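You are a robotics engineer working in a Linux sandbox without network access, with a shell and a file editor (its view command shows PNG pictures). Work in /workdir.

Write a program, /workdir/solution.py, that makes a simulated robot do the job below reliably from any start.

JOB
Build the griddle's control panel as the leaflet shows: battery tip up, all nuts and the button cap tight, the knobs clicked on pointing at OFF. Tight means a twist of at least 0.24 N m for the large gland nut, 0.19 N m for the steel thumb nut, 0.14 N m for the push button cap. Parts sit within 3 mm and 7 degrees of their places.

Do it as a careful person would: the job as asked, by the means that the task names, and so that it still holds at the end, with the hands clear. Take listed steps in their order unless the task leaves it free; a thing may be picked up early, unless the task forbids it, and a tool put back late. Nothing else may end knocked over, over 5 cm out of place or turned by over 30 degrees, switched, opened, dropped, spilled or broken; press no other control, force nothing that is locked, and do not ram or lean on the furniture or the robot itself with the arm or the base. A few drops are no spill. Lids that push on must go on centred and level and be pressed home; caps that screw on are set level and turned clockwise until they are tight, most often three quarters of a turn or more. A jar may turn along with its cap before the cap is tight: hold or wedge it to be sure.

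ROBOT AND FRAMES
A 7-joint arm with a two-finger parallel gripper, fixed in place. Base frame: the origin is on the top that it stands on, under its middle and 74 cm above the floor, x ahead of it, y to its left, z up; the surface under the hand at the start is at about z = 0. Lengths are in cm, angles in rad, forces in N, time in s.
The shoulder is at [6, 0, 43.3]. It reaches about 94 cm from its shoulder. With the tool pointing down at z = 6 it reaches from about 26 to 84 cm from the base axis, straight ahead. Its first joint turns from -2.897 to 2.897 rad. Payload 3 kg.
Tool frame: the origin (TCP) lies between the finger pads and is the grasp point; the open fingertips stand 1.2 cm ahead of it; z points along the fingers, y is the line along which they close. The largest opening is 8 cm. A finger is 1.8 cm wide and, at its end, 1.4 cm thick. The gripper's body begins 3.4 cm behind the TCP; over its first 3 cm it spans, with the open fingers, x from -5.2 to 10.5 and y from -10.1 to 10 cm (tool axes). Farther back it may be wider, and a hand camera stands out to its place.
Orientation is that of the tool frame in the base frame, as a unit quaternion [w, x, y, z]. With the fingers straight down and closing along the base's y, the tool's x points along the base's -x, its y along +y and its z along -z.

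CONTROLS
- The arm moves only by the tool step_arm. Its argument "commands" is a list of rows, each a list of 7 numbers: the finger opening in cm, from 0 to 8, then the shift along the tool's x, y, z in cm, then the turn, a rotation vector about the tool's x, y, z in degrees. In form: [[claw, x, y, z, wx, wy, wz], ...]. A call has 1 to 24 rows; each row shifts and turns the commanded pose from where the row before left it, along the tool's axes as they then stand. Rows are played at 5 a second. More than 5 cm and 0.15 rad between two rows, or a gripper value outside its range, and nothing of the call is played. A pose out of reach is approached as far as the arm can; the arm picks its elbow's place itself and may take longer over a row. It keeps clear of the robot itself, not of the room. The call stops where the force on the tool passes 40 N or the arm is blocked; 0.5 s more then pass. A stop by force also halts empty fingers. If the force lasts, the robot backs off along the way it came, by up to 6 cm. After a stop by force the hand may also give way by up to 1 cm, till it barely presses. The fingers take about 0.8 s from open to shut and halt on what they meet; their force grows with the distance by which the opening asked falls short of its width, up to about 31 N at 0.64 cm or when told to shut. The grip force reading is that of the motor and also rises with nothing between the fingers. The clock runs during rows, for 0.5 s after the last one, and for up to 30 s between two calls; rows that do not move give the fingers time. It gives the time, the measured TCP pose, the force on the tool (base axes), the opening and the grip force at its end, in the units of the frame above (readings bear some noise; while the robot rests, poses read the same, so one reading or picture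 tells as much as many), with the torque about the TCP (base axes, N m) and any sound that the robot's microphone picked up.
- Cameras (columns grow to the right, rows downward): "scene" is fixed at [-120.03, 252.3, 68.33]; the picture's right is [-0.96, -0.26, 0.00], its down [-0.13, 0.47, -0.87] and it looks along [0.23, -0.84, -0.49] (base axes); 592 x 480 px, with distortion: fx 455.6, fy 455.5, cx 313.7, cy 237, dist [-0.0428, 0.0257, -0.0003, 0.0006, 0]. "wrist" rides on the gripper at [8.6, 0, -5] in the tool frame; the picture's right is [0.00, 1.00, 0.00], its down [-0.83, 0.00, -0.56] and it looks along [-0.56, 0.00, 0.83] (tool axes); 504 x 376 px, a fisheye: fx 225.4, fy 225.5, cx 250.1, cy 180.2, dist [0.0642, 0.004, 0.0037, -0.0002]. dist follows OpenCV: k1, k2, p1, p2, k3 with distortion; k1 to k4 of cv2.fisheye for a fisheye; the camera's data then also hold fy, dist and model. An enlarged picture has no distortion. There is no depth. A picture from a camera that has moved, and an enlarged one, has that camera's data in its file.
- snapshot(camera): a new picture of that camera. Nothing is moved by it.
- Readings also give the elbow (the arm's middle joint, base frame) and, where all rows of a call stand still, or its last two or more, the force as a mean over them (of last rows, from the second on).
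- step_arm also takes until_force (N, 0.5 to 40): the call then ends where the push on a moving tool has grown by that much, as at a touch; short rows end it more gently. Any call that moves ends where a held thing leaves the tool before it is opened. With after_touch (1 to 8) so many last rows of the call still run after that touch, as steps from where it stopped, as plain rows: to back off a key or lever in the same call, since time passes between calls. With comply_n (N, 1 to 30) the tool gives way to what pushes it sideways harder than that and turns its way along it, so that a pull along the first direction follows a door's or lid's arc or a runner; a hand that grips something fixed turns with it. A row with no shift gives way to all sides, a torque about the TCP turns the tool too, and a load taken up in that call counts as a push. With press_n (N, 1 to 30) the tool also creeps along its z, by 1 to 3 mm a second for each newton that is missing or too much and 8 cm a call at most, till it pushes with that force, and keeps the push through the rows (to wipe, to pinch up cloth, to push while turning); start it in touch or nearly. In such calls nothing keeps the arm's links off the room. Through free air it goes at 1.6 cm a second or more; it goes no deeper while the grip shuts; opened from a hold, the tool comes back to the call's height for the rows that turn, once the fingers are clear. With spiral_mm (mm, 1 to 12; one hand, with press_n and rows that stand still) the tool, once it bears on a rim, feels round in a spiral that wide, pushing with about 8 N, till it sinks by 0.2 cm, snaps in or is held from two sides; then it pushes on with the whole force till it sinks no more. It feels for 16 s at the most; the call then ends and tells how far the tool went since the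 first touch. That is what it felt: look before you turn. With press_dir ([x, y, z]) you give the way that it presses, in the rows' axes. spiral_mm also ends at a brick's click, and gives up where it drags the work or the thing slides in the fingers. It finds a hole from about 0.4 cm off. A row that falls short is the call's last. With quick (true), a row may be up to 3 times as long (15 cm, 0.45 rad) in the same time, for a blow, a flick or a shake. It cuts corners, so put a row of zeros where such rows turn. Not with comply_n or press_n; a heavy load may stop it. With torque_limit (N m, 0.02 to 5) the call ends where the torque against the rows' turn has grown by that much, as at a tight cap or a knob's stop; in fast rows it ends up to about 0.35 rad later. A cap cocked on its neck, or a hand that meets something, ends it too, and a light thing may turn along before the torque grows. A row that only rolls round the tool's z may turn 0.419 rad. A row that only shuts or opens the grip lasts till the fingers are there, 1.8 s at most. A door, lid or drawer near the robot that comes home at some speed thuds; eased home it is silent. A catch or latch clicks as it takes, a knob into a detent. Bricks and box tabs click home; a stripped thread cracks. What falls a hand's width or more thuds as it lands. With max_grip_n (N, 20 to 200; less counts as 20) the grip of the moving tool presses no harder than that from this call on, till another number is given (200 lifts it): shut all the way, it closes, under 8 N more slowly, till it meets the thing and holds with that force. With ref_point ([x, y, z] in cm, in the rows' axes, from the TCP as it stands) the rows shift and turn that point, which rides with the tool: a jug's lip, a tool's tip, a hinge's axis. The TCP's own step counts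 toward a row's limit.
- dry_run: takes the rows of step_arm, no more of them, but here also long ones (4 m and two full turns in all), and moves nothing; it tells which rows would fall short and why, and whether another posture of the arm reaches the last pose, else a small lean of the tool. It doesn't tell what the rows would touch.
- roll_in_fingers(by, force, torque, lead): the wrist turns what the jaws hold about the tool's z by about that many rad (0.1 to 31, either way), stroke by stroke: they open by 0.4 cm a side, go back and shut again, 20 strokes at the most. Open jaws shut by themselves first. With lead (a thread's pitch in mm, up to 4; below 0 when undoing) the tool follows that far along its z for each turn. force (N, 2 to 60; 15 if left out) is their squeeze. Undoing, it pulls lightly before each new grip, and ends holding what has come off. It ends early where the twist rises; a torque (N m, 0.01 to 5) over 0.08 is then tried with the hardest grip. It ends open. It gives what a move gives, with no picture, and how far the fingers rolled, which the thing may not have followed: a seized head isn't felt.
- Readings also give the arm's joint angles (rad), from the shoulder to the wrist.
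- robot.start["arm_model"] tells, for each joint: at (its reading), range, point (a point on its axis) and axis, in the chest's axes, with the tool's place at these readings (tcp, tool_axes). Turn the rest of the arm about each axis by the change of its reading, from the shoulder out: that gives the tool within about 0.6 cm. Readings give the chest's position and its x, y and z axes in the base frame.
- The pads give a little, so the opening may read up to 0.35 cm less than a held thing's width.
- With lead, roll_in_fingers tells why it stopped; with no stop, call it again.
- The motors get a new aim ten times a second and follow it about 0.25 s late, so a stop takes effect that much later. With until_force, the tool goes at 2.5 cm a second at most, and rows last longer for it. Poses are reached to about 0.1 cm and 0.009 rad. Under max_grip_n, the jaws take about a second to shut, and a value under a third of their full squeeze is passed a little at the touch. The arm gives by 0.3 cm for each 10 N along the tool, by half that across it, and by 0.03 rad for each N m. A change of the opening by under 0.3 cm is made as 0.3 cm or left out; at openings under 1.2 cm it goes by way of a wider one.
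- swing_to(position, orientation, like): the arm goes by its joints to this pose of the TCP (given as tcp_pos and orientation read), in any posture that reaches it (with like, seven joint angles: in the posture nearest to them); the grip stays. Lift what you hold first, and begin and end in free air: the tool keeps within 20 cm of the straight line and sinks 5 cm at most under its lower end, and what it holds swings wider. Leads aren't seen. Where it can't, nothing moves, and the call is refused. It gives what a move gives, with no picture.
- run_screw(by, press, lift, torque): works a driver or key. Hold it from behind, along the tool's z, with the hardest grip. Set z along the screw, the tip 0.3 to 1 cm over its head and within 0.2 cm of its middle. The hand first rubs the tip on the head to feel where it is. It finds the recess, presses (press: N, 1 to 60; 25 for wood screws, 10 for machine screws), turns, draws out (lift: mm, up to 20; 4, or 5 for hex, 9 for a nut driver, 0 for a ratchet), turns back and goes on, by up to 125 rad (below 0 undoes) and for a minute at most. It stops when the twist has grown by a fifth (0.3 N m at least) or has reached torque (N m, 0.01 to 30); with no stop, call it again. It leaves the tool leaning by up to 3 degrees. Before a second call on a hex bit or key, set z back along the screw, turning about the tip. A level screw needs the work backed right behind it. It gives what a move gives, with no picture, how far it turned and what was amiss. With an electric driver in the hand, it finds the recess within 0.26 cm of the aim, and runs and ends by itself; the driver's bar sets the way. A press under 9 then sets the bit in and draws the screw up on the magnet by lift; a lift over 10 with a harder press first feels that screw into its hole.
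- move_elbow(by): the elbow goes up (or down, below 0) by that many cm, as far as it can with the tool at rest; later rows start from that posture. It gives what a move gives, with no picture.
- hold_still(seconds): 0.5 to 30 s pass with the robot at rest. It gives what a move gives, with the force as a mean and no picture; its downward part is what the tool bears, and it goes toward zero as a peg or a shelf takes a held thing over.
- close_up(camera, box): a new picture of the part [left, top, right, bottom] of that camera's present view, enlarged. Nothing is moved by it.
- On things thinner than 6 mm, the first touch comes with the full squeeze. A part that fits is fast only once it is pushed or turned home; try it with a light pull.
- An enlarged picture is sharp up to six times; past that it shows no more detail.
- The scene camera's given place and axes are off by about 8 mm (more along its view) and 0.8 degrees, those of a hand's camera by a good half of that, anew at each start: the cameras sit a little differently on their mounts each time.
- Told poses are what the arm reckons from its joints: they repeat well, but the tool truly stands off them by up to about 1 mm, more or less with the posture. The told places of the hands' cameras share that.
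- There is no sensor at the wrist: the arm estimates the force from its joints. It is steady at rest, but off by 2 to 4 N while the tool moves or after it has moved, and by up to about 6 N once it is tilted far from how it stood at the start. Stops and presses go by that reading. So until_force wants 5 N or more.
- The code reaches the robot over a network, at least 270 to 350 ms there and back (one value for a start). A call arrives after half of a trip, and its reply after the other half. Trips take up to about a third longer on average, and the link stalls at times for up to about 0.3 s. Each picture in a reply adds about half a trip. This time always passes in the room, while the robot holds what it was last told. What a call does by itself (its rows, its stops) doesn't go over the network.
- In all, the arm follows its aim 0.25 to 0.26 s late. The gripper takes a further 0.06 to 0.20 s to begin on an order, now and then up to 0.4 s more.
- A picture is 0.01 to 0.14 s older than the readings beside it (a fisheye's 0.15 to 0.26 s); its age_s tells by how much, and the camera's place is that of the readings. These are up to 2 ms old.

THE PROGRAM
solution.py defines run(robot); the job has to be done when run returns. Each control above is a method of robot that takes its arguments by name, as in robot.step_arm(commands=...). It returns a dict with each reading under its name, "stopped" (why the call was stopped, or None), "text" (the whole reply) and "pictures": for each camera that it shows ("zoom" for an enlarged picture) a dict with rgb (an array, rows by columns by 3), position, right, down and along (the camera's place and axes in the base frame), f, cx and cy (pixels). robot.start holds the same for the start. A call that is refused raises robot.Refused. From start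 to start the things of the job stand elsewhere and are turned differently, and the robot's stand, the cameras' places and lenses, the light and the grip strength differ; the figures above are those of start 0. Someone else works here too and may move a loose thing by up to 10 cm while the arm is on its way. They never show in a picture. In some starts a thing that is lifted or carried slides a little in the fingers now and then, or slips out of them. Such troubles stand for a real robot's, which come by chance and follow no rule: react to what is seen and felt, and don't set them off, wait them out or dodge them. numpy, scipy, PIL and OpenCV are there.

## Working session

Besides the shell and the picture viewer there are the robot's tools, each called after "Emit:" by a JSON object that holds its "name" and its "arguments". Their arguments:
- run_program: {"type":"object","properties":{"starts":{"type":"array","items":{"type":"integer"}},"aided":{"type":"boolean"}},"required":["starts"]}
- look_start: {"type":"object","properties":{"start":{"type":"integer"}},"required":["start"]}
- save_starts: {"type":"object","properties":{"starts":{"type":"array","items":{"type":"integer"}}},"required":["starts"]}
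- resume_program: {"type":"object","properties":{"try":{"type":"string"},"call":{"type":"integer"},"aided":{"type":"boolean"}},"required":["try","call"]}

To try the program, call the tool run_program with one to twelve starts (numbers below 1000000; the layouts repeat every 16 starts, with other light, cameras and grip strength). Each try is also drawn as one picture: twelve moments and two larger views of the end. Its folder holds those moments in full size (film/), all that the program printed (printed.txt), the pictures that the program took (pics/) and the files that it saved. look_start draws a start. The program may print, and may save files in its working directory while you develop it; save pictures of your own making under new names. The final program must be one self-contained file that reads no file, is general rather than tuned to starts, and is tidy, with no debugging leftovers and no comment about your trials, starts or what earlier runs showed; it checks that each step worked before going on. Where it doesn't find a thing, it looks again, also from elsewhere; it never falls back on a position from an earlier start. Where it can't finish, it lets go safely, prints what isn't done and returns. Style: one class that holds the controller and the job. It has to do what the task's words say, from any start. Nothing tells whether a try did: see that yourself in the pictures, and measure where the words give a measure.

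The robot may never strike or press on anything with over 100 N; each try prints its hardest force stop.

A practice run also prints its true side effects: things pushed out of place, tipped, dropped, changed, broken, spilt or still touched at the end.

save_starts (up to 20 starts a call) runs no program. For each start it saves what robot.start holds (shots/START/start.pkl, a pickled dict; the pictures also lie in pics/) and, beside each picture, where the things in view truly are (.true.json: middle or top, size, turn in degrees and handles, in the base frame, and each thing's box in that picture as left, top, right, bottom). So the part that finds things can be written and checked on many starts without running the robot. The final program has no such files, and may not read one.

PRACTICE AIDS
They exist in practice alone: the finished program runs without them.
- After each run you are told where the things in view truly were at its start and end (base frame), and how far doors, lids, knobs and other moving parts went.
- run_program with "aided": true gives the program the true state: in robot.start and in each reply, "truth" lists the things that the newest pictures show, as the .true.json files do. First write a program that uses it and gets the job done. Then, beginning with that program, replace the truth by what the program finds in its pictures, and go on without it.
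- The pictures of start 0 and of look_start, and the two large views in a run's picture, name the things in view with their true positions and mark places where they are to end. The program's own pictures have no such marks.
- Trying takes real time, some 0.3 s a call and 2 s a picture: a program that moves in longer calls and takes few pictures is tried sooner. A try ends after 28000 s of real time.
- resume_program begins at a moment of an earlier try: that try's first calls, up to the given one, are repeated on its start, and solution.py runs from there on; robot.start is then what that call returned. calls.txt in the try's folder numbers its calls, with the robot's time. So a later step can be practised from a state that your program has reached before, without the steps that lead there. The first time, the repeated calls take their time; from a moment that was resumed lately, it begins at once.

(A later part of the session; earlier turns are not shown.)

```bash
cd /workdir; ls; wc -l src/*; cat build.py; cat src/a_head.py src/a_shapes.py src/a_steps.py src/b_class.py
```

```text
build.py
dev
lay.py
m.png
m2.png
m3.png
o1.txt
o2.txt
pics
runs
shots
solution.py
src
start0
t.py
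t2.py
  102 src/a_head.py
   72 src/a_shapes.py
   70 src/a_steps.py
   17 src/b_class.py
  263 src/c_motion.py
  230 src/d_vision.py
   99 src/e_world.py
  232 src/f_look.py
  134 src/f_search.py
  468 src/g_hand.py
  107 src/h_job.py
    4 src/z_run.py
 1798 total
"""build.py final | build.py MAIN.py [run_dir call]"""
import sys,glob,base64,zlib,re
src=''.join(open(f).read() for f in sorted(glob.glob('/workdir/src/[a-y]_*.py')))
if sys.argv[1]=='final':
    out=src+open('/workdir/src/z_run.py').read()
else:
    res=None
    if len(sys.argv)>2: res=(int(sys.argv[3]),base64.b64encode(zlib.compress(open('/workdir/runs/%s/c%03d.pkl'%(sys.argv[2],int(sys.argv[3])),'rb').read())).decode())
    T="survey check_panel check_spot take line_up look_at_held look_at_place insert feel_round tighten resists click go_to_turn slide_fascia look_at_fitted put_down try_step check_fascia examine finish".split()
    out=src+'\nRESUME=%r\nTRACED=%r\n'%(res,T)+open('/workdir/dev/harness.py').read()+open(sys.argv[1]).read()
open('/workdir/solution.py','w').write(out); compile(out,'solution.py','exec'); print(len(out.splitlines()),'lines')
"""Builds the griddle's control panel with one arm and its wrist camera.

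Lengths are in cm, angles in rad, forces in N and torques in N m. A pose is a pair of
position and rotation matrix in the base frame.
"""
from collections import namedtuple
from functools import lru_cache
from itertools import product

import cv2
import numpy as np
from scipy.optimize import least_squares
from scipy.spatial.transform import Rotation

UP = np.array([0.0, 0.0, 1.0])
FLAT = np.array([1.0, 1.0, 0.0])
LEVEL = np.eye(3)

# The arm, with all joints at zero: shoulder, then the steps to elbow, wrist and TCP.
SHOULDER = np.array([6.0, 0.0, 43.3])
UPPER_ARM = np.array([8.25, 0.0, 31.6])
FOREARM = np.array([-8.25, 0.0, 38.4])
WRIST_TO_TCP = np.array([-8.8, 0.0, 20.7])
FINGER_TIP = 1.2
SHUT = 0.4

# A solid is an upright box with rounded sides (a cylinder where it is all rounding).
Solid = namedtuple("Solid", "centre half radius axes", defaults=(0.0, LEVEL))
STAND = (
    Solid((-5.0, 4.35, 8.35), (19.9, 17.7, 2.0)),
    Solid((0.0, 0.0, 3.0), (0.0, 0.0, 4.0), 13.0),
    Solid((6.0, 0.0, 30.0), (0.0, 0.0, 20.0), 10.2),
)
TABLE = Solid((0.0, 0.0, -50.0), (200.0, 200.0, 50.0))
TABLE_ENDS, TABLE_FRONT = 56.0, -28.0
CLUTTER_TOP = 8.8
CLUTTER = Solid((0.0, 0.0, 0.0), (200.0, 200.0, CLUTTER_TOP))


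def rot_z(angle):
    c, s = np.cos(angle), np.sin(angle)
    o = np.zeros_like(c)
    return np.stack([c, -s, o, s, c, o, o, o, o + 1], -1).reshape(np.shape(angle) + (3, 3))


def rot_y(angle):
    c, s = np.cos(angle), np.sin(angle)
    o = np.zeros_like(c)
    return np.stack([c, o, s, o, o + 1, o, -s, o, c], -1).reshape(np.shape(angle) + (3, 3))


def tool_down(yaw, lean=0.0):
    """Tool axes with the fingers down, the camera looking towards yaw; lean lowers it."""
    return rot_z(yaw) @ rot_y(np.pi - lean)


def unit(v):
    return v / (np.linalg.norm(v, axis=-1, keepdims=True) + 1e-12)


def wrap(angle):
    return (angle + np.pi) % (2 * np.pi) - np.pi


def box_points(low, high, step):
    """Points on the surface of a box."""
    axes = [np.linspace(a, b, int(np.ceil((b - a) / step)) + 1) for a, b in zip(low, high)]
    points = np.stack(np.meshgrid(*axes), -1).reshape(-1, 3)
    return points[np.any(np.isclose(points, low) | np.isclose(points, high), axis=1)]


def distance_to(solid, points):
    """Signed distance of points from a solid."""
    d = np.abs((points - solid.centre) @ solid.axes) - solid.half
    side = np.hypot(np.maximum(d[..., 0], 0), np.maximum(d[..., 1], 0)) - solid.radius
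    side = side + np.minimum(np.maximum(d[..., 0], d[..., 1]), 0)
    return (np.hypot(np.maximum(side, 0), np.maximum(d[..., 2], 0))
            + np.minimum(np.maximum(side, d[..., 2]), 0))


def grid(reach, step):
    """Offsets on a regular grid, within a reach along each axis."""
    axes = [np.arange(-int(r / step), int(r / step) + 1) * step for r in reach]
    return np.stack(np.meshgrid(*axes), -1).reshape(-1, 3)


def heading(vector):
    return np.arctan2(vector[1], vector[0])


def turned_by(rotation_vector):
    return Rotation.from_rotvec(rotation_vector).as_matrix()


def cylinder(foot, radius, height, axes=LEVEL):
    return Solid(foot + axes[:, 2] * height / 2, (0.0, 0.0, height / 2), radius, axes)


def block(thing, low, high):
    """A box given by its corners in the frame of a thing."""
    low, high = np.array(low, float), np.array(high, float)
    return Solid(thing.pos + thing.rot @ (low + high) / 2, (high - low) / 2, 0.0, thing.rot)


# A shape is what the camera looks for: turned profiles at (x, y), and straight edges.
# A profile lists (radius, height) corners and runs round the material.
# What lies under its floor, or behind the profiles of its cover, does not show.
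Shape = namedtuple("Shape", "turned edges floor cover", defaults=((), -np.inf, ()))


def lathe(*profile):
    return Shape(((0.0, 0.0, profile),))


def placed(shape, x, y=0.0, z=0.0):
    """The turned profiles of a shape, shifted."""
    return tuple((a + x, b + y, tuple((r, h + z) for r, h in profile))
                 for a, b, profile in shape.turned)


def lifted(edges, z):
    return tuple(tuple((x, y, h + z) for x, y, h in edge) for edge in edges)


def frame(x0, x1, y0, y1, z0, z1=None):
    """The edges of a rectangle that rises from z0 at y0 to z1 at y1."""
    z1 = z0 if z1 is None else z1
    corners = ((x0, y0, z0), (x1, y0, z0), (x1, y1, z1), (x0, y1, z1))
    return tuple(zip(corners, corners[1:] + corners[:1]))


SPINDLE = lathe((0, 0), (0.77, 0), (0.77, 1.92), (0.7, 2.0), (0.5, 2.0), (0.5, 7.28), (0.39, 7.4),
                (0, 7.4))
BUSH = lathe((0.53, 0), (0.78, 0), (0.78, 1.56), (0.75, 1.6), (0.56, 1.6), (0.53, 1.56))
GLAND_NUT = lathe((1.36, 0), (1.69, 0), (1.69, 1.5), (1.66, 1.74), (1.6, 1.8), (0.6, 1.8),
                  (0.54, 1.74), (0.54, 1.5), (1.36, 1.5))
BATTERY = lathe((0, 0), (0.71, 0), (0.71, 3.6), (0.71, 4.8), (0.6, 4.9), (0.27, 4.9), (0.27, 5.05),
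                (0, 5.05))
THUMB_NUT = lathe((0.33, 0), (0.7, 0), (0.7, 0.6), (1.185, 0.6), (1.185, 1.45), (1.135, 1.5),
                  (0.38, 1.5), (0.33, 1.45))
CAP = lathe((1.25, 0), (1.58, 0), (1.58, 1.5), (1.56, 1.8), (1.46, 1.9), (0.9, 1.9), (0.9, 2.3),
            (0.8, 2.4), (0, 2.4), (0, 1.5), (1.25, 1.5))
BEZEL = lathe((0.56, 0), (0.95, 0), (0.95, 0.7), (2.18, 0.7), (2.18, 1.42), (2.1, 1.5),
              (0.65, 1.5), (0.56, 1.42))
KNOB = lathe((0.55, 0), (1.8, 0), (1.8, 1.3), (1.76, 1.55), (1.67, 1.65), (0, 1.65), (0, 1.25),
             (0.55, 1.25))
POINTER = Shape((), frame(-1.6, -0.2, -0.2, 0.2, 2.78))

VALVE = lathe((0, 1.2), (1.5, 1.2), (1.5, 1.75), (1.27, 1.8), (1.32, 3.6), (1.32, 4.48), (1.2, 4.6),
              (0.93, 4.6), (0.83, 4.5), (0.83, 1.8), (0, 1.8))
TUBE = lathe((0, 1.2), (1.5, 1.2), (1.5, 3.15), (1.2, 3.2), (1.2, 7.5), (1.1, 7.6), (0.86, 7.6),
             (0.76, 7.5), (0.76, 3.0), (0, 3.0))
POST = lathe((0, 1.2), (0.8, 1.2), (0.8, 6.35), (0.75, 6.4), (0.3, 6.4), (0.3, 7.85), (0.18, 8.0),
             (0, 8.0))
HOLDER = lathe((0.82, 0.4), (1.2, 0.4), (1.2, 1.6), (0.82, 1.6))
VALVE_TOP = 4.6

# Places along the manifold's x axis, which points away from the igniter.
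IGNITER, VALVES, POSTS = -7.8, (0.0, 7.2), (-13.5, 13.5)
MANIFOLD = Shape(
    placed(TUBE, IGNITER) + placed(VALVE, VALVES[0]) + placed(VALVE, VALVES[1])
    + placed(POST, POSTS[0]) + placed(POST, POSTS[1]),
    frame(-15.7, 15.7, -5.4, 5.8, 1.2) + frame(-3.95, 13.1, 3.55, 5.25, 2.4))
FASCIA = Shape(
    tuple((x, 0.0, ((r, 1.4),)) for x, r in (
        (IGNITER, 1.28), (VALVES[0], 1.08), (VALVES[1], 1.08), (POSTS[0], 0.38), (POSTS[1], 0.38))),
    frame(-15.15, 15.15, -2.8, 2.8, 1.4))
TRAY = Shape((), frame(-10.9, 10.9, -13.4, 13.4, 1.4) + frame(-10.6, 10.6, -13.1, 13.1, 1.4))
LEAFLET = Shape((), frame(-21.0, 21.0, 0.0, 15.4, 0.8, 26.5))

View = namedtuple("View", "rgb log pos axes focal centre dist tool_pos tool_rot width fields")
Sighting = namedtuple("Sighting", "pos rot score")
FAINT_EDGE = 0.04
STANDING = (0.5, 0.5, 0, 0, 0, 0)

# A tint is a range that brightness, redness or blueness keeps to at a (radius, height) on a
# part. They are logarithms, taken against the trays' cardboard.
Tint = namedtuple("Tint", "radius height channel low high")
BRIGHT, RED, BLUE = range(3)

# A part has a radius where it is held, and heights of the TCP over its foot to hold it at. Its
# tints show where it stands upright, its hues however it lies. Fallen, it is held at its waist.
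Part = namedtuple("Part", "name shape radius height grips waist least_score tints hues")
SPINDLE_PART = Part("valve spindle", SPINDLE, 0.5, 7.4, (6.4,), 4.9, 0.35,
                    (Tint(0.2, 5.5, BLUE, -9, -0.2),),
                    (Tint(0.3, 1.0, BLUE, -9, 0.0), Tint(0.3, 6.0, BLUE, -9, 0.0)))
BUSH_PART = Part("seal bush", BUSH, 0.78, 1.6, (2.2, 2.45), 0.9, 0.5,
                 (Tint(0.66, 1.6, BRIGHT, 0.1, 9), Tint(0.66, 1.6, BLUE, 0.17, 9)),
                 (Tint(0.6, 0.8, BRIGHT, -0.6, 9), Tint(0.6, 0.8, BLUE, 0.1, 9)))
GLAND_PART = Part("gland nut", GLAND_NUT, 1.68, 1.8, (2.25, 2.6), 0.9, 0.68,
                  (Tint(1.1, 1.8, BLUE, -9, 0.18), Tint(0.2, 1.8, BRIGHT, -9, -0.3)),
                  (Tint(1.3, 0.9, BLUE, -9, 0.1),))
BATTERY_PART = Part("battery", BATTERY, 0.71, 5.05, (4.6,), 3.6, 0.33,
                    (Tint(0.7, 2.4, RED, 0.25, 9),),
                    (Tint(0.4, 0.6, RED, 0.25, 9), Tint(0.4, 4.5, RED, -9, 0.1)))
THUMB_PART = Part("thumb nut", THUMB_NUT, 1.17, 1.5, (1.6, 2.3), 1.05, 0.72,
                  (Tint(0.75, 1.5, BLUE, 0.15, 9),), (Tint(0.9, 1.05, BLUE, 0.05, 9),))
CAP_PART = Part("button cap", CAP, 1.58, 2.4, (1.8, 2.3), 0.9, 0.58,
                (Tint(0.5, 2.4, RED, 0.4, 9), Tint(1.25, 1.9, BLUE, 0.1, 9)),
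                (Tint(1.3, 0.9, BRIGHT, -9, -0.2),))
BEZEL_PART = Part("bezel", BEZEL, 2.16, 1.5, (2.0, 2.3), 1.1, 0.55,
                  (Tint(1.4, 1.5, BLUE, 0.1, 9),), (Tint(1.6, 1.1, BLUE, 0.05, 9),))
KNOB_PART = Part("knob", KNOB, 1.79, 2.8, (1.7, 2.3), 0.8, 0.45,
                 (Tint(1.3, 1.65, BRIGHT, -9, -0.2), Tint(1.3, 1.65, BLUE, 0.1, 9)),
                 (Tint(1.4, 0.8, BRIGHT, -9, -0.2), Tint(0.4, 2.2, BRIGHT, -9, -0.2)))
FASCIA_PART = Part("fascia", FASCIA, 2.8, 1.4, (1.45, 1.7, 1.95), 0.7, 0.5, (), ())
TRAY_PARTS = ((GLAND_PART, BUSH_PART, SPINDLE_PART, BATTERY_PART),
              (CAP_PART, BEZEL_PART, THUMB_PART, KNOB_PART))
KEYED = (FASCIA_PART, KNOB_PART)
SLENDER = (SPINDLE_PART, BATTERY_PART)

# Groups of (leans, shifts off the part's middle) for the hand, the plainest first.
GRASPS = (((0.0,), (0.0,)), ((0.0,), (-0.25, 0.25)), ((-0.17, 0.17), (0.0,)),
          ((-0.35, 0.35), (0.0,)), ((-0.55, -0.75), (0.0,)))
FASCIA_GRASPS = (((0.0,), (0.0, -1.5, 1.5, -3.0, 3.0)),)
VIEWPOINTS = ((0.0, 0.0, 0.0), (9.0, 4.0, 0.0), (-4.0, -9.0, 0.0), (-7.0, 7.0, 0.0))

# A step puts a part on the manifold at x. Its foot meets the panel at the height mouth, cannot
# fall off any more under the height caught, and is home at the height seat. A part with a
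# torque is screwed there.
Step = namedtuple("Step", "part x mouth caught seat torque", defaults=(0.0,))
FASCIA_TOP = 6.68
PITCH = 0.14
STEPS = (
    *(Step(SPINDLE_PART, x, VALVE_TOP, 3.0, 1.8) for x in VALVES),
    *(Step(BUSH_PART, x, 9.2, 5.0, 3.8) for x in VALVES),
    *(Step(GLAND_PART, x, 7.7, 4.85, 4.0, 0.24) for x in VALVES),
    Step(BATTERY_PART, IGNITER, 7.6, 5.5, 3.2),
    Step(FASCIA_PART, 0.0, 8.0, 5.7, FASCIA_TOP - 1.4),
    *(Step(THUMB_PART, x, 8.0, 7.7, 6.7, 0.19) for x in POSTS),
    Step(CAP_PART, IGNITER, 8.0, 7.47, 6.9, 0.14),
    *(Step(BEZEL_PART, x, 9.2, 7.0, 6.17) for x in VALVES),
    *(Step(KNOB_PART, x, 9.2, 8.6, 7.95) for x in VALVES),
)

Loose = namedtuple("Loose", "part pos rot")


class Failure(Exception):
    """A step cannot be finished."""


class Slip(Exception):
    """The held part has left the fingers."""


class PanelBuilder:
    """The arm's controller and the job."""

    def __init__(self, robot):
        self.robot = robot
        self.limits = np.array(robot.start["arm_model"]["range"], float)
        self.mount_error, self.joint_error = np.zeros(6), np.zeros(7)
        self.claw, self.held, self.snapped = 8.0, None, False
        self.note(robot.start)
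        self.lens, self.cardboard = self.told_view(robot.start["pictures"]["wrist"]), np.zeros(3)
        self.panel = self.leaflet = self.wall = None
        self.trays, self.loose, self.done = [], [], []
        self.slips, self.tumbled = [], []
        self.panel_top = 8.0
        self.dice, self.variety, self.margin = np.random.default_rng(0), 0.0, 0.05
```

```bash
cd /workdir; cat src/c_motion.py src/d_vision.py
```

```text
    # ------------------------------------------------------------------ kinematics

    @staticmethod
    def forward(q):
        """TCP, tool axes, elbow and wrist for joint angles (last axis)."""
        upper = rot_z(q[..., 0]) @ rot_y(q[..., 1]) @ rot_z(q[..., 2])
        fore = upper @ rot_y(q[..., 3])
        hand = fore @ rot_z(q[..., 4]) @ rot_y(q[..., 5])
        elbow = SHOULDER + upper @ UPPER_ARM
        wrist = elbow + fore @ FOREARM
        return wrist + hand @ WRIST_TO_TCP, hand @ rot_z(q[..., 6]), elbow, wrist

    def postures(self, pos, rot):
        """The joint angles that reach a pose with elbow up and wrist clear, sampled along the last joint."""
        q7 = np.linspace(*self.limits[6], 200)
        wrist = pos - rot @ rot_z(-q7) @ WRIST_TO_TCP
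        q7 = q7[np.all([distance_to(solid, wrist) > 7.0 for solid in [CLUTTER, *self.leaflet_solids(0.0)]], axis=0)]
        hand = rot @ rot_z(-q7)
        reach = pos - hand @ WRIST_TO_TCP - SHOULDER
        a, b = np.linalg.norm(UPPER_ARM), np.linalg.norm(FOREARM)
        kink = np.arctan2(UPPER_ARM[0], UPPER_ARM[2]) - np.arctan2(FOREARM[0], FOREARM[2])
        local = np.einsum("nji,nj->ni", hand, reach)
        with np.errstate(invalid="ignore"):
            q4 = np.arccos(((reach ** 2).sum(1) - a * a - b * b) / (2 * a * b)) + kink
            bent = rot_y(-q4) @ UPPER_ARM + FOREARM
            roll = np.arcsin(-local[:, 1] / bent[:, 0])
        found = []
        for q5 in (roll, wrap(np.pi - roll)):
            q6 = wrap(np.arctan2(bent[:, 0] * np.cos(q5), bent[:, 2])
                      - np.arctan2(local[:, 0], local[:, 2]))
            upper = hand @ rot_y(-q6) @ rot_z(-q5) @ rot_y(-q4)
            for s in (1, -1):
                found.append(np.c_[np.arctan2(s * upper[:, 1, 2], s * upper[:, 0, 2]),
                                   s * np.arccos(np.clip(upper[:, 2, 2], -1, 1)),
                                   np.arctan2(s * upper[:, 2, 1], -s * upper[:, 2, 0]),
                                   q4, q5, q6, q7])
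        q = np.vstack(found)
        return q[(self.joint_room(q) > 0) & (np.abs(q[:, 2]) < 1.5)]

    def joint_room(self, q):
        return np.minimum(q - self.limits[:, 0], self.limits[:, 1] - q).min(-1)

    def bearing_of(self, q):
        """Numbers that tell postures apart, also where the first and third joint are in line."""
        return np.c_[self.forward(q)[2] / 20.0, q[:, :1] + q[:, 2:3], q[:, 3:], 0.3 * q[:, :1]]

    def posture_for(self, poses, roll=0.0):
        """The cost and joint angles of the best posture to begin a run of poses in.

        The last joint is to have room for a roll.
        """
        first = self.postures(*poses[0])
        first = first[first[:, 6] + roll < self.limits[6, 1]]
        q, room, strain = first, self.joint_room(first), 0.0
        for pose in poses[1:]:
            options = self.postures(*pose)
            if not len(options) or not len(first):
                return np.inf, None
            gaps = np.linalg.norm(self.bearing_of(q)[:, None] - self.bearing_of(options), axis=2)
            q, strain = options[gaps.argmin(1)], np.maximum(strain, gaps.min(1))
            room = np.minimum(room, self.joint_room(q))
        if not len(first):
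            return np.inf, None
        cost = (6.0 * np.maximum(0.3 - room, 0) + 0.4 * np.abs(first[:, 2])
                + 2.0 * np.maximum(strain - 0.5, 0) + 0.2 * np.abs(first[:, 4])
                + 0.12 * np.linalg.norm(first - self.joints, axis=1))
        cost[(room < 0.04) | (strain > 1.2)] = np.inf
        return cost.min(), first[cost.argmin()]

    # ------------------------------------------------------------------ clearance

    @staticmethod
    def hand_boxes(width):
        """The pads, fingers, body and camera of the hand as boxes in tool axes."""
        h = width / 2
        return np.array([
            ((-0.9, h, -0.7), (0.9, h + 1.5, FINGER_TIP)),
            ((-0.9, -h - 1.5, -0.7), (0.9, -h, FINGER_TIP)),
            ((-1.05, h + 0.8, -3.4), (1.05, h + 2.7, -0.7)),
            ((-1.05, -h - 2.7, -3.4), (1.05, -h - 0.8, -0.7)),
            ((-2.0, -10.3, -6.5), (2.0, 10.3, -3.4)), ((-3.0, -10.3, -11.0), (3.0, 10.3, -6.5)),
            ((-5.2, -1.6, -8.1), (-3.0, 1.6, -4.5)), ((7.6, -1.2, -8.3), (10.9, 1.2, -5.0)),
            ((3.0, -0.5, -9.8), (7.6, 0.5, -7.0))])

    def hand_points(self, width, step):
        """Points on the hand and the wrist, in tool axes."""
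        turn = np.arange(0, 2 * np.pi, step / 4.5)
        wrist = [rot_z(turn) @ (4.5, 0.0, z) for z in (-11.0, -15.0, -21.0, -27.0)]
        return np.vstack([box_points(low, high, step) for low, high in self.hand_boxes(width)] + wrist)

    @staticmethod
    def clearance(pos, rot, points, solids):
        """The least distance between tool-fixed points and solids, for one pose or many."""
        world = np.asarray(pos)[..., None, :] + points @ np.swapaxes(rot, -1, -2)
        flat = world.reshape(-1, 3)
        middle = (flat.min(0) + flat.max(0)) / 2
        spread = np.linalg.norm(flat.max(0) - middle)
        least = np.full(world.shape[:-2], 3.0)
        for solid in solids:
            if distance_to(solid, middle) < spread + 3.0:
                least = np.minimum(least, distance_to(solid, world).min(-1))
        return least

    def air_rooms(self, pos, rot):
        """How far the hand and its load keep from what is on the table, panel, stand and leaflet."""
        points = np.vstack([self.hand_points(self.width, 2.0), self.load_points()])
        panel = [block(self.panel, (-16.0, -3.5, 0), (16.0, 3.5, self.panel_top + 0.5))] if self.panel else []
        return np.array([self.clearance(pos, rot, points, solids)
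                         for solids in ([CLUTTER], panel, STAND, self.leaflet_solids(2.2))])

    def air_room(self, pos, rot):
        return self.air_rooms(pos, rot).min(0)

    def joint_path(self, start, end):
        count = int(np.abs(end - start).max() / 0.06) + 3
        return start + np.linspace(0, 1, count)[:, None] * (end - start)

    def path_is_clear(self, start, end, margins):
        pos, rot, elbow, wrist = self.forward(self.joint_path(start, end))
        if pos[:, 2].min() < min(CLUTTER_TOP + FINGER_TIP, pos[0, 2] - 0.1, pos[-1, 2] - 0.1):
            return False
        if rot[:, 2, 2].max() > max(-0.9, rot[0, 2, 2], rot[-1, 2, 2]) + 0.2:
            return False
        arm = np.vstack([wrist, (2 * wrist + elbow) / 3])
        return (np.all(self.air_rooms(pos, rot).min(1) > margins)
                and all(distance_to(s, arm).min() > 9.0 for s in self.leaflet_solids(0.0)))

    def routes(self, goal):
        """Clear ways to a posture as lists of postures, straight or by way of higher poses."""
        start = self.joints
        at_ends = self.air_rooms(*self.forward(np.array([start, goal]))[:2]).min(1)
        margins = np.minimum((0.3, 0.3, 0.8, 0.8), at_ends - 0.05)
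        if self.path_is_clear(start, goal, margins):
            yield [goal]
        for rise in (3.0, 7.0, 13.0, 20.0):
            for shares in ((0.5,), (0.33, 0.67), (0.0, 0.25, 0.5, 0.75, 1.0)):
                for out in (0.0, -6.0, 6.0):
                    way = [self.raised(start, goal, s, rise, out) for s in shares] + [goal]
                    if all(self.path_is_clear(a, b, margins) for a, b in zip([start] + way, way)):
                        yield way

    def raised(self, start, goal, share, rise, out):
        """A posture part of the way from start to goal, with the TCP moved up and outwards."""
        q = start + share * (goal - start)
        ends, here = self.forward(np.array([start, goal]))[0], self.forward(q)[0]
        aim = here + out * unit((here - SHOULDER) * (1, 1, 0))
        aim[2] = (1 - share) * ends[0, 2] + share * ends[1, 2] + rise
        for _ in range(6):
            pos = self.forward(q + np.vstack([np.zeros(7), 1e-4 * np.eye(7)]))[0]
            slope = (pos[1:] - pos[0]).T / 1e-4
            q = q + slope.T @ np.linalg.solve(slope @ slope.T + 20.0 * np.eye(3), aim - pos[0])
            q = np.clip(q, self.limits[:, 0] + 0.05, self.limits[:, 1] - 0.05)
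        return q

    # ------------------------------------------------------------------ motion

    def corrected(self, joints, pos, rot):
        """Readings of the joints and the tool's pose, by what calibration found out."""
        places, axes, _, _ = self.forward(np.array([joints, joints + self.joint_error]))
        return joints + self.joint_error, pos + places[1] - places[0], axes[1] @ axes[0].T @ rot

    def note(self, reply):
        """Takes over the readings of a reply, and notices when the held part is gone."""
        w, x, y, z = reply["orientation"]
        self.readings = (np.array(reply["joint angles"], float), np.array(reply["tcp_pos"], float),
                         Rotation.from_quat([x, y, z, w]).as_matrix())
        self.joints, self.pos, self.rot = self.corrected(*self.readings)
        self.width = float(reply["width"])
        self.force = np.array(reply["contact_force"], float)
        self.torque = np.array(reply["wrist_torque"], float)
        self.reply = reply
        self.snapped |= "snap" in str(reply.get("heard"))
        if self.held is not None and self.width < SHUT:
            self.lose_track(self.pos)
            raise Slip
        return reply

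    def rows(self, poses, step=4.0, turn=0.13):
        """The rows that lead in straight lines through the poses."""
        rows, (pos, rot) = [], (self.pos, self.rot)
        for goal, goal_rot in poses:
            spin = Rotation.from_matrix(rot.T @ goal_rot).as_rotvec()
            count = int(max(1, np.ceil(np.linalg.norm(goal - pos) / step),
                            np.ceil(np.linalg.norm(spin) / turn)))
            for _ in range(count):
                shift = rot.T @ (goal - pos) / count
                rows.append([float(v) for v in (self.claw, *shift, *np.degrees(spin / count))])
                rot = rot @ Rotation.from_rotvec(spin / count).as_matrix()
            pos, rot = goal, goal_rot
        return rows

    def play(self, rows, **options):
        """Plays rows; tells whether they ran to their end."""
        for i in range(0, len(rows), 24):
            if self.note(self.robot.step_arm(commands=rows[i:i + 24], **options))["stopped"]:
                return False
        return True

    def move(self, pos, rot=None, step=4.0, **options):
        return self.play(self.rows([(pos, self.rot if rot is None else rot)], step), **options)

    def settle(self, pos, rot):
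        """Goes to a pose and corrects what the motors leave over."""
        self.move(pos, rot)
        if np.linalg.norm(self.pos - pos) > 0.09:
            self.move(pos, rot)

    def set_claw(self, width, **options):
        self.claw = float(np.clip(width, 0.0, 8.0))
        self.play([[self.claw, 0, 0, 0, 0, 0, 0]], **options)

    def can_reach(self, poses):
        reply = self.robot.dry_run(commands=self.rows(poses, step=60.0, turn=3.0))
        return not reply.get("would fall short")

    def swing(self, goal, depth=0):
        """Goes by the joints to a posture, in halves where the way bows out."""
        pos = self.forward(self.joint_path(self.joints, goal))[0]
        bow = np.linalg.norm(np.cross(pos - pos[0], unit(pos[-1] - pos[0])), axis=1).max()
        if bow < 12.0 and pos[:, 2].min() > min(pos[0, 2], pos[-1, 2]) - 4.0:
            told = goal - self.joint_error
            place, axes, _, _ = self.forward(told)
            x, y, z, w = Rotation.from_matrix(axes).as_quat().tolist()
            try:
                self.note(self.robot.swing_to(position=place.tolist(), orientation=[w, x, y, z],
                                              like=told.tolist()))
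                return np.linalg.norm(self.pos - pos[-1]) < 1.0
            except self.robot.Refused:
                depth += 1
        return (depth < 4 and self.swing((self.joints + goal) / 2, depth + 1)
                and self.swing(goal, depth + 1))

    def travel(self, goal):
        """Goes through free air to a posture; tells whether it got there."""
        for attempt in range(3):
            ways = self.routes(goal)
            for _ in range(attempt):
                next(ways, None)
            way = next(ways, None)
            if way is None:
                break
            if all(self.swing(q) for q in way):
                return True
        return False

    def go_to_best(self, options):
        """Goes to the first pose of the best of (cost, poses[, roll]) that the arm can follow.

        Gives that option's poses, or None. After mishaps, chance has a say in what is best.
        """
        options = [(cost + self.variety * self.dice.random(), *rest) for cost, *rest in options]
        ranked = []
        for cost, poses, *roll in sorted(options, key=lambda option: option[0]):
            if len(ranked) >= 4 and cost > sorted(r[0] for r in ranked)[3]:
                break
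            extra, q = self.posture_for(poses, *roll)
            if np.isfinite(extra):
                ranked.append((cost + extra, q, poses))
        for _, q, poses in sorted(ranked, key=lambda option: option[0])[:6]:
            if self.travel(q) and (len(poses) == 1 or self.can_reach(poses[1:] + [(poses[0][0], poses[-1][1])])):
                return poses
        return None


    # ------------------------------------------------------------------ pictures

    def told_view(self, picture):
        """A picture with the camera's data as the robot tells them."""
        axes = np.array([picture["right"], picture["down"], picture["along"]], float).T
        rgb = np.asarray(picture["rgb"], np.float32)
        return View(rgb, np.log(rgb + 12.0), np.array(picture["position"], float),
                    Rotation.from_matrix(axes).as_matrix(),
                    np.array([picture["f"], picture.get("fy") or picture["f"]]),
                    np.array([picture["cx"], picture["cy"]]),
                    picture["dist"] if picture.get("model") == "fisheye" else None,
                    self.pos, self.rot, self.width, {})

    def view_at(self, pos, rot):
        """How the camera stands with the tool at a pose, by what calibration found out."""
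        carry = rot @ self.lens.tool_rot.T
        eye, axes = pos + carry @ (self.lens.pos - self.lens.tool_pos), carry @ self.lens.axes
        return self.lens._replace(pos=eye + axes @ self.mount_error[:3], tool_pos=pos, tool_rot=rot,
                                  axes=axes @ turned_by(self.mount_error[3:]))

    def view_from(self, picture):
        here = self.view_at(self.pos, self.rot)
        return self.told_view(picture)._replace(pos=here.pos, axes=here.axes)

    @staticmethod
    def project(view, points):
        ray = (points - view.pos) @ view.axes
        if view.dist is None:
            return view.centre + view.focal * ray[..., :2] / np.maximum(ray[..., 2:], 0.01)
        radius = np.hypot(ray[..., :1], ray[..., 1:2]) + 1e-9
        angle = np.minimum(np.arctan2(radius, ray[..., 2:]), 1.4)
        bent = angle * np.polyval([*view.dist[::-1], 1.0], angle ** 2)
        return view.centre + view.focal * ray[..., :2] * bent / radius

    def in_sight(self, view, points):
        """Which points are in the picture and not behind the hand."""
        pixels = self.project(view, points)
        seen = np.all((pixels > 2) & (pixels < np.array(view.rgb.shape[1::-1]) - 3), axis=-1)
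        if view.dist is not None:
            seen &= np.linalg.norm(pixels - view.centre, axis=-1) < 1.1 * view.focal[0]
        eye = (view.pos - view.tool_pos) @ view.tool_rot
        ray = (points - view.tool_pos) @ view.tool_rot - eye + 1e-9
        for low, high in self.hand_boxes(view.width)[:5]:
            a, b = (low - eye) / ray, (high - eye) / ray
            enter, leave = np.minimum(a, b).max(-1), np.maximum(a, b).min(-1)
            seen &= (enter > leave) | (leave < 0) | (enter > 0.97)
        return seen

    @staticmethod
    def sample(image, pixels):
        flat = pixels.reshape(-1, 2).astype(np.float32)
        rows = np.pad(flat, ((0, 1000 - len(flat) % 1000), (0, 0))).reshape(-1, 1000, 2)
        values = cv2.remap(image, rows, None, cv2.INTER_LINEAR, borderMode=cv2.BORDER_REPLICATE)
        depth = image.shape[2]
        return values.reshape(-1, depth)[:len(flat)].reshape(*pixels.shape[:-1], depth)

    @staticmethod
    def slopes(image, blur):
        smooth = cv2.GaussianBlur(image, (0, 0), blur)
        return [cv2.Sobel(smooth, -1, *order, scale=blur / 8) for order in ((1, 0), (0, 1))]

    def edge_field(self, image, blur):
        """For each pixel, the doubled direction of the edge there, as long as it is distinct."""
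        gx, gy = self.slopes(image, blur)
        xx, yy, xy = (gx * gx).sum(-1), (gy * gy).sum(-1), (gx * gy).sum(-1)
        return np.dstack([xx - yy, 2 * xy]) / (xx + yy + FAINT_EDGE ** 2)[..., None]

    # ------------------------------------------------------------------ outlines

    @staticmethod
    @lru_cache(None)
    def material(profile):
        """A map of a profile's inside, 100 pixels to the cm."""
        inside = np.zeros((1400, 300), np.uint8)
        cv2.fillPoly(inside, [np.round((np.array(profile) + (0, 1)) * 100).astype(np.int32)], 1)
        return cv2.erode(inside, np.ones((3, 3))) > 0

    def outline(self, shape, eye, spacing):
        """Points and tangents on the edges of a shape that show from an eye in its frame."""
        points, tangents = [], []
        for x, y, profile in shape.turned:
            away, facing = np.hypot(eye[0] - x, eye[1] - y), heading(eye - (x, y, 0))
            for (r, z), (next_r, next_z) in zip(profile, profile[1:] + profile[:1]):
                if r > 0:
                    turn = np.linspace(0, 2 * np.pi, int(2 * np.pi * r / spacing) + 3, endpoint=False)
                    points.append(rot_z(turn) @ (r, 0, z) + (x, y, 0))
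                    tangents.append(rot_z(turn)[:, :, 1])
                if next_z - z > 0.25 and 0 < r < away:
                    side = np.linspace((r, 0, z), (next_r, 0, next_z), int((next_z - z) / spacing) + 3)
                    for turn in facing + np.array([1, -1]) * np.arccos(r / away):
                        points.append(side[1:-1] @ rot_z(turn).T + (x, y, 0))
                        tangents.append(np.tile(UP, (len(side) - 2, 1)))
        for start, end in shape.edges:
            along = np.subtract(end, start)
            points.append(np.linspace(start, end, int(np.linalg.norm(along) / spacing) + 3)[1:-1])
            tangents.append(np.tile(unit(along), (len(points[-1]), 1)))
        points, tangents = np.vstack(points), np.vstack(tangents)
        rays = points[:, None] + unit(eye - points)[:, None] * (0.04 * 1.14 ** np.arange(42))[:, None]
        shown = points[:, 2] > shape.floor
        for x, y, profile in shape.turned + shape.cover:
            radius = np.minimum(np.hypot(rays[..., 0] - x, rays[..., 1] - y) * 100 + 0.5, 299)
            height = np.clip(rays[..., 2] * 100 + 100.5, 0, 1399)
            shown &= ~self.material(profile)[height.astype(int), radius.astype(int)].any(1)
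        return points[shown], tangents[shown]

    def trace(self, view, shape, pos, rot, gap):
        """The outline of a thing in a view, a point every gap pixels: points and their normals."""
        eye = view.pos
        spacing = gap * np.linalg.norm(eye - pos) / view.focal[0]
        points, tangents = self.outline(shape, (eye - pos) @ rot, spacing)
        points, tangents = pos + points @ rot.T, tangents @ rot.T
        along = unit(self.project(view, points + 0.01 * tangents) - self.project(view, points))
        return points, along[:, ::-1] * (1, -1)

    def scores(self, views, shape, pos, rot, offsets, blur, gap=5.0, masked=True):
        """How well the pictures' edges follow a thing's outline, for each offset of the thing."""
        total, share = np.zeros(len(offsets)), 0.0
        for view in views:
            if blur not in view.fields:
                view.fields[blur] = self.edge_field(view.log, blur)
            points, normals = self.trace(view, shape, pos, rot, gap)
            seen = self.in_sight(view, points) | (not masked)
            if not seen.any():
                continue
            x, y = normals[seen].T
            field = self.sample(view.fields[blur], self.project(view, points[seen] + offsets[:, None]))
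            total += (field[..., 0] @ (x * x - y * y) + field[..., 1] @ (2 * x * y)) / len(seen)
            share += seen.mean()
        return total / max(share, 0.6)

    def score(self, views, shape, pos, rot):
        return self.scores(views, shape, pos, rot, np.zeros((1, 3)), 1.0, 2.5)[0]

    def nearest_edges(self, view, pixels, normals, reach):
        """How far along its normal each pixel lies from an edge, and how distinct that edge is."""
        if "slopes" not in view.fields:
            view.fields["slopes"] = self.slopes(view.log, 1.0)
        steps = np.arange(-reach - 0.25, reach + 0.3, 0.25)
        places = pixels[:, None] + steps[:, None] * normals[:, None]
        gx, gy = (self.sample(slope, places) for slope in view.fields["slopes"])
        x, y = normals[:, None, :1], normals[:, None, 1:]
        across, along = np.linalg.norm(gx * x + gy * y, axis=-1), np.linalg.norm(gy * x - gx * y, axis=-1)
        peak = across[:, 1:-1]
        is_edge = (peak >= across[:, :-2]) & (peak > across[:, 2:]) & (peak > 2 * along[:, 1:-1])
        distinct = is_edge * peak / (peak + FAINT_EDGE)
        best = (distinct * np.exp(-0.5 * (steps[1:-1] / reach) ** 2)).argmax(1)
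        return steps[1:-1][best], distinct[np.arange(len(best)), best]

    def fit(self, views, shape, pos, rot, slack):
        """Draws a thing's pose onto the edges; slack tells its freedom along and about its axes."""
        change = np.zeros(6)
        for reach in (3.0, 3.0, 2.5, 2.0, 2.0):
            here, axes = pos + rot @ change[:3], rot @ turned_by(change[3:])
            normal, pull, count = np.zeros((6, 6)), np.zeros(6), 0
            for view in views:
                points, normals = self.trace(view, shape, here, axes, 3.0)
                seen = self.in_sight(view, points)
                points, normals = points[seen], normals[seen]
                if not seen.any():
                    continue
                pixels = self.project(view, points)
                miss, distinct = self.nearest_edges(view, pixels, normals, reach)
                moves = [*rot.T, *(np.cross(axis, points - here) for axis in rot.T)]
                slope = np.array([((self.project(view, points + 1e-3 * move) - pixels) * normals).sum(1)
                                  for move in moves]) / 1e-3
                weight = distinct ** 2 / (1 + (2.5 * miss / reach) ** 2)
                normal, pull = normal + slope * weight @ slope.T, pull + slope @ (weight * miss)
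                count += len(points)
            prior = (1 + count / 60) / (np.array(slack) + 1e-6) ** 2
            change += np.linalg.solve(normal + np.diag(prior), pull - prior * change)
        pos, rot = pos + rot @ change[:3], rot @ turned_by(change[3:])
        return Sighting(pos, rot, self.score(views, shape, pos, rot))

    def locate(self, view, shape, pos, rot, reach, slack):
        """Finds a thing within a reach of where it is expected, along its own axes."""
        pixel = np.linalg.norm(view.pos - pos) / view.focal[0]
        blur = float(np.clip(round(max(reach) / pixel / 25), 2, 4))
        for blur, reach in ((blur, reach), (1.0, np.minimum(reach, 2 * blur * pixel))):
            offsets = grid(reach, 1.3 * blur * pixel) @ rot.T
            pos = pos + offsets[self.scores([view], shape, pos, rot, offsets, blur).argmax()]
        return self.fit([view], shape, pos, rot, slack)

    def hunt(self, views, shape, middle, reach, yaws, cell=0.5):
        """The best pose for a large thing on the table, by its level edges."""
        points, tangents = self.outline(shape, np.array([0.0, 0.0, 500.0]), 1.0)
        level = np.abs(tangents[:, 2]) < 0.1
        points, tangents = points[level], tangents[level]
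        margin, half = int(np.hypot(*points[:, :2].T).max() / cell) + 2, int(reach / cell)
        size = 2 * (margin + half) + 1
        plane = (grid((margin + half + 0.5, margin + half + 0.5, 0), 1) * cell + middle * FLAT)
        plane = plane.reshape(size, size, 3)
        fields = {}
        for z in np.unique(points[:, 2].round()):
            height = points[points[:, 2].round() == z, 2].mean()
            total, seen = np.zeros((size, size, 2), np.float32), np.zeros((size, size, 1), np.float32)
            for view in views:
                shown = self.in_sight(view, plane + height * UP)[..., None]
                smooth = cv2.GaussianBlur(view.log, (0, 0), 0.8)
                top_view = self.sample(smooth, self.project(view, plane + height * UP))
                total, seen = total + shown * self.edge_field(top_view, 1.0), seen + shown
            fields[z] = np.moveaxis(total / np.maximum(seen, 1), 2, 0).copy()
        best, best_yaw = np.full((2 * half + 1,) * 2, -np.inf, np.float32), np.zeros((2 * half + 1,) * 2)
        for yaw in yaws:
            total = np.zeros_like(best)
            for point, tangent in zip(points @ rot_z(yaw).T, tangents @ rot_z(yaw).T):
                column, row = np.round(point[:2] / cell).astype(int) + margin
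                field = fields[point[2].round()][:, row:row + len(best), column:column + len(best)]
                doubled = 2 * heading(tangent)
                total -= float(np.cos(doubled)) * field[0] + float(np.sin(doubled)) * field[1]
            best_yaw[total > best] = yaw
            best = np.maximum(best, total)
        found = []
        for _ in range(5):
            row, column = np.unravel_index(best.argmax(), best.shape)
            pos, rot = plane[row + margin, column + margin], rot_z(best_yaw[row, column])
            offsets = grid((2.5, 0, 0), 0.25) @ rot.T
            pos = pos + offsets[self.scores(views, shape, pos, rot, offsets, 1.0).argmax()]
            pos, rot, _ = self.fit(views, shape, pos, rot, (3, 3, 0, 0, 0, 0.2))
            marks = [self.locate(view, shape, pos, rot, (1.5, 1.5, 0), (1, 1, 0, 0, 0, 0.03)).score
                     for view in views if self.in_sight(view, pos[None])[0]]
            found.append(Sighting(pos, rot, np.mean(sorted(marks)[-2:] or [0.0])))
            cv2.circle(best, (int(column), int(row)), 6, -np.inf, -1)
        return max(found, key=lambda sighting: sighting.score)

    def on_floor(self, place):
        """The point on the table, or on a tray's floor, under a place."""
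        inside = any(np.all(np.abs((place - tray.pos) @ tray.rot)[:2] < (10.75, 13.25))
                     for tray in self.trays)
        return place * FLAT + (0.4 if inside else 0.0) * UP
```

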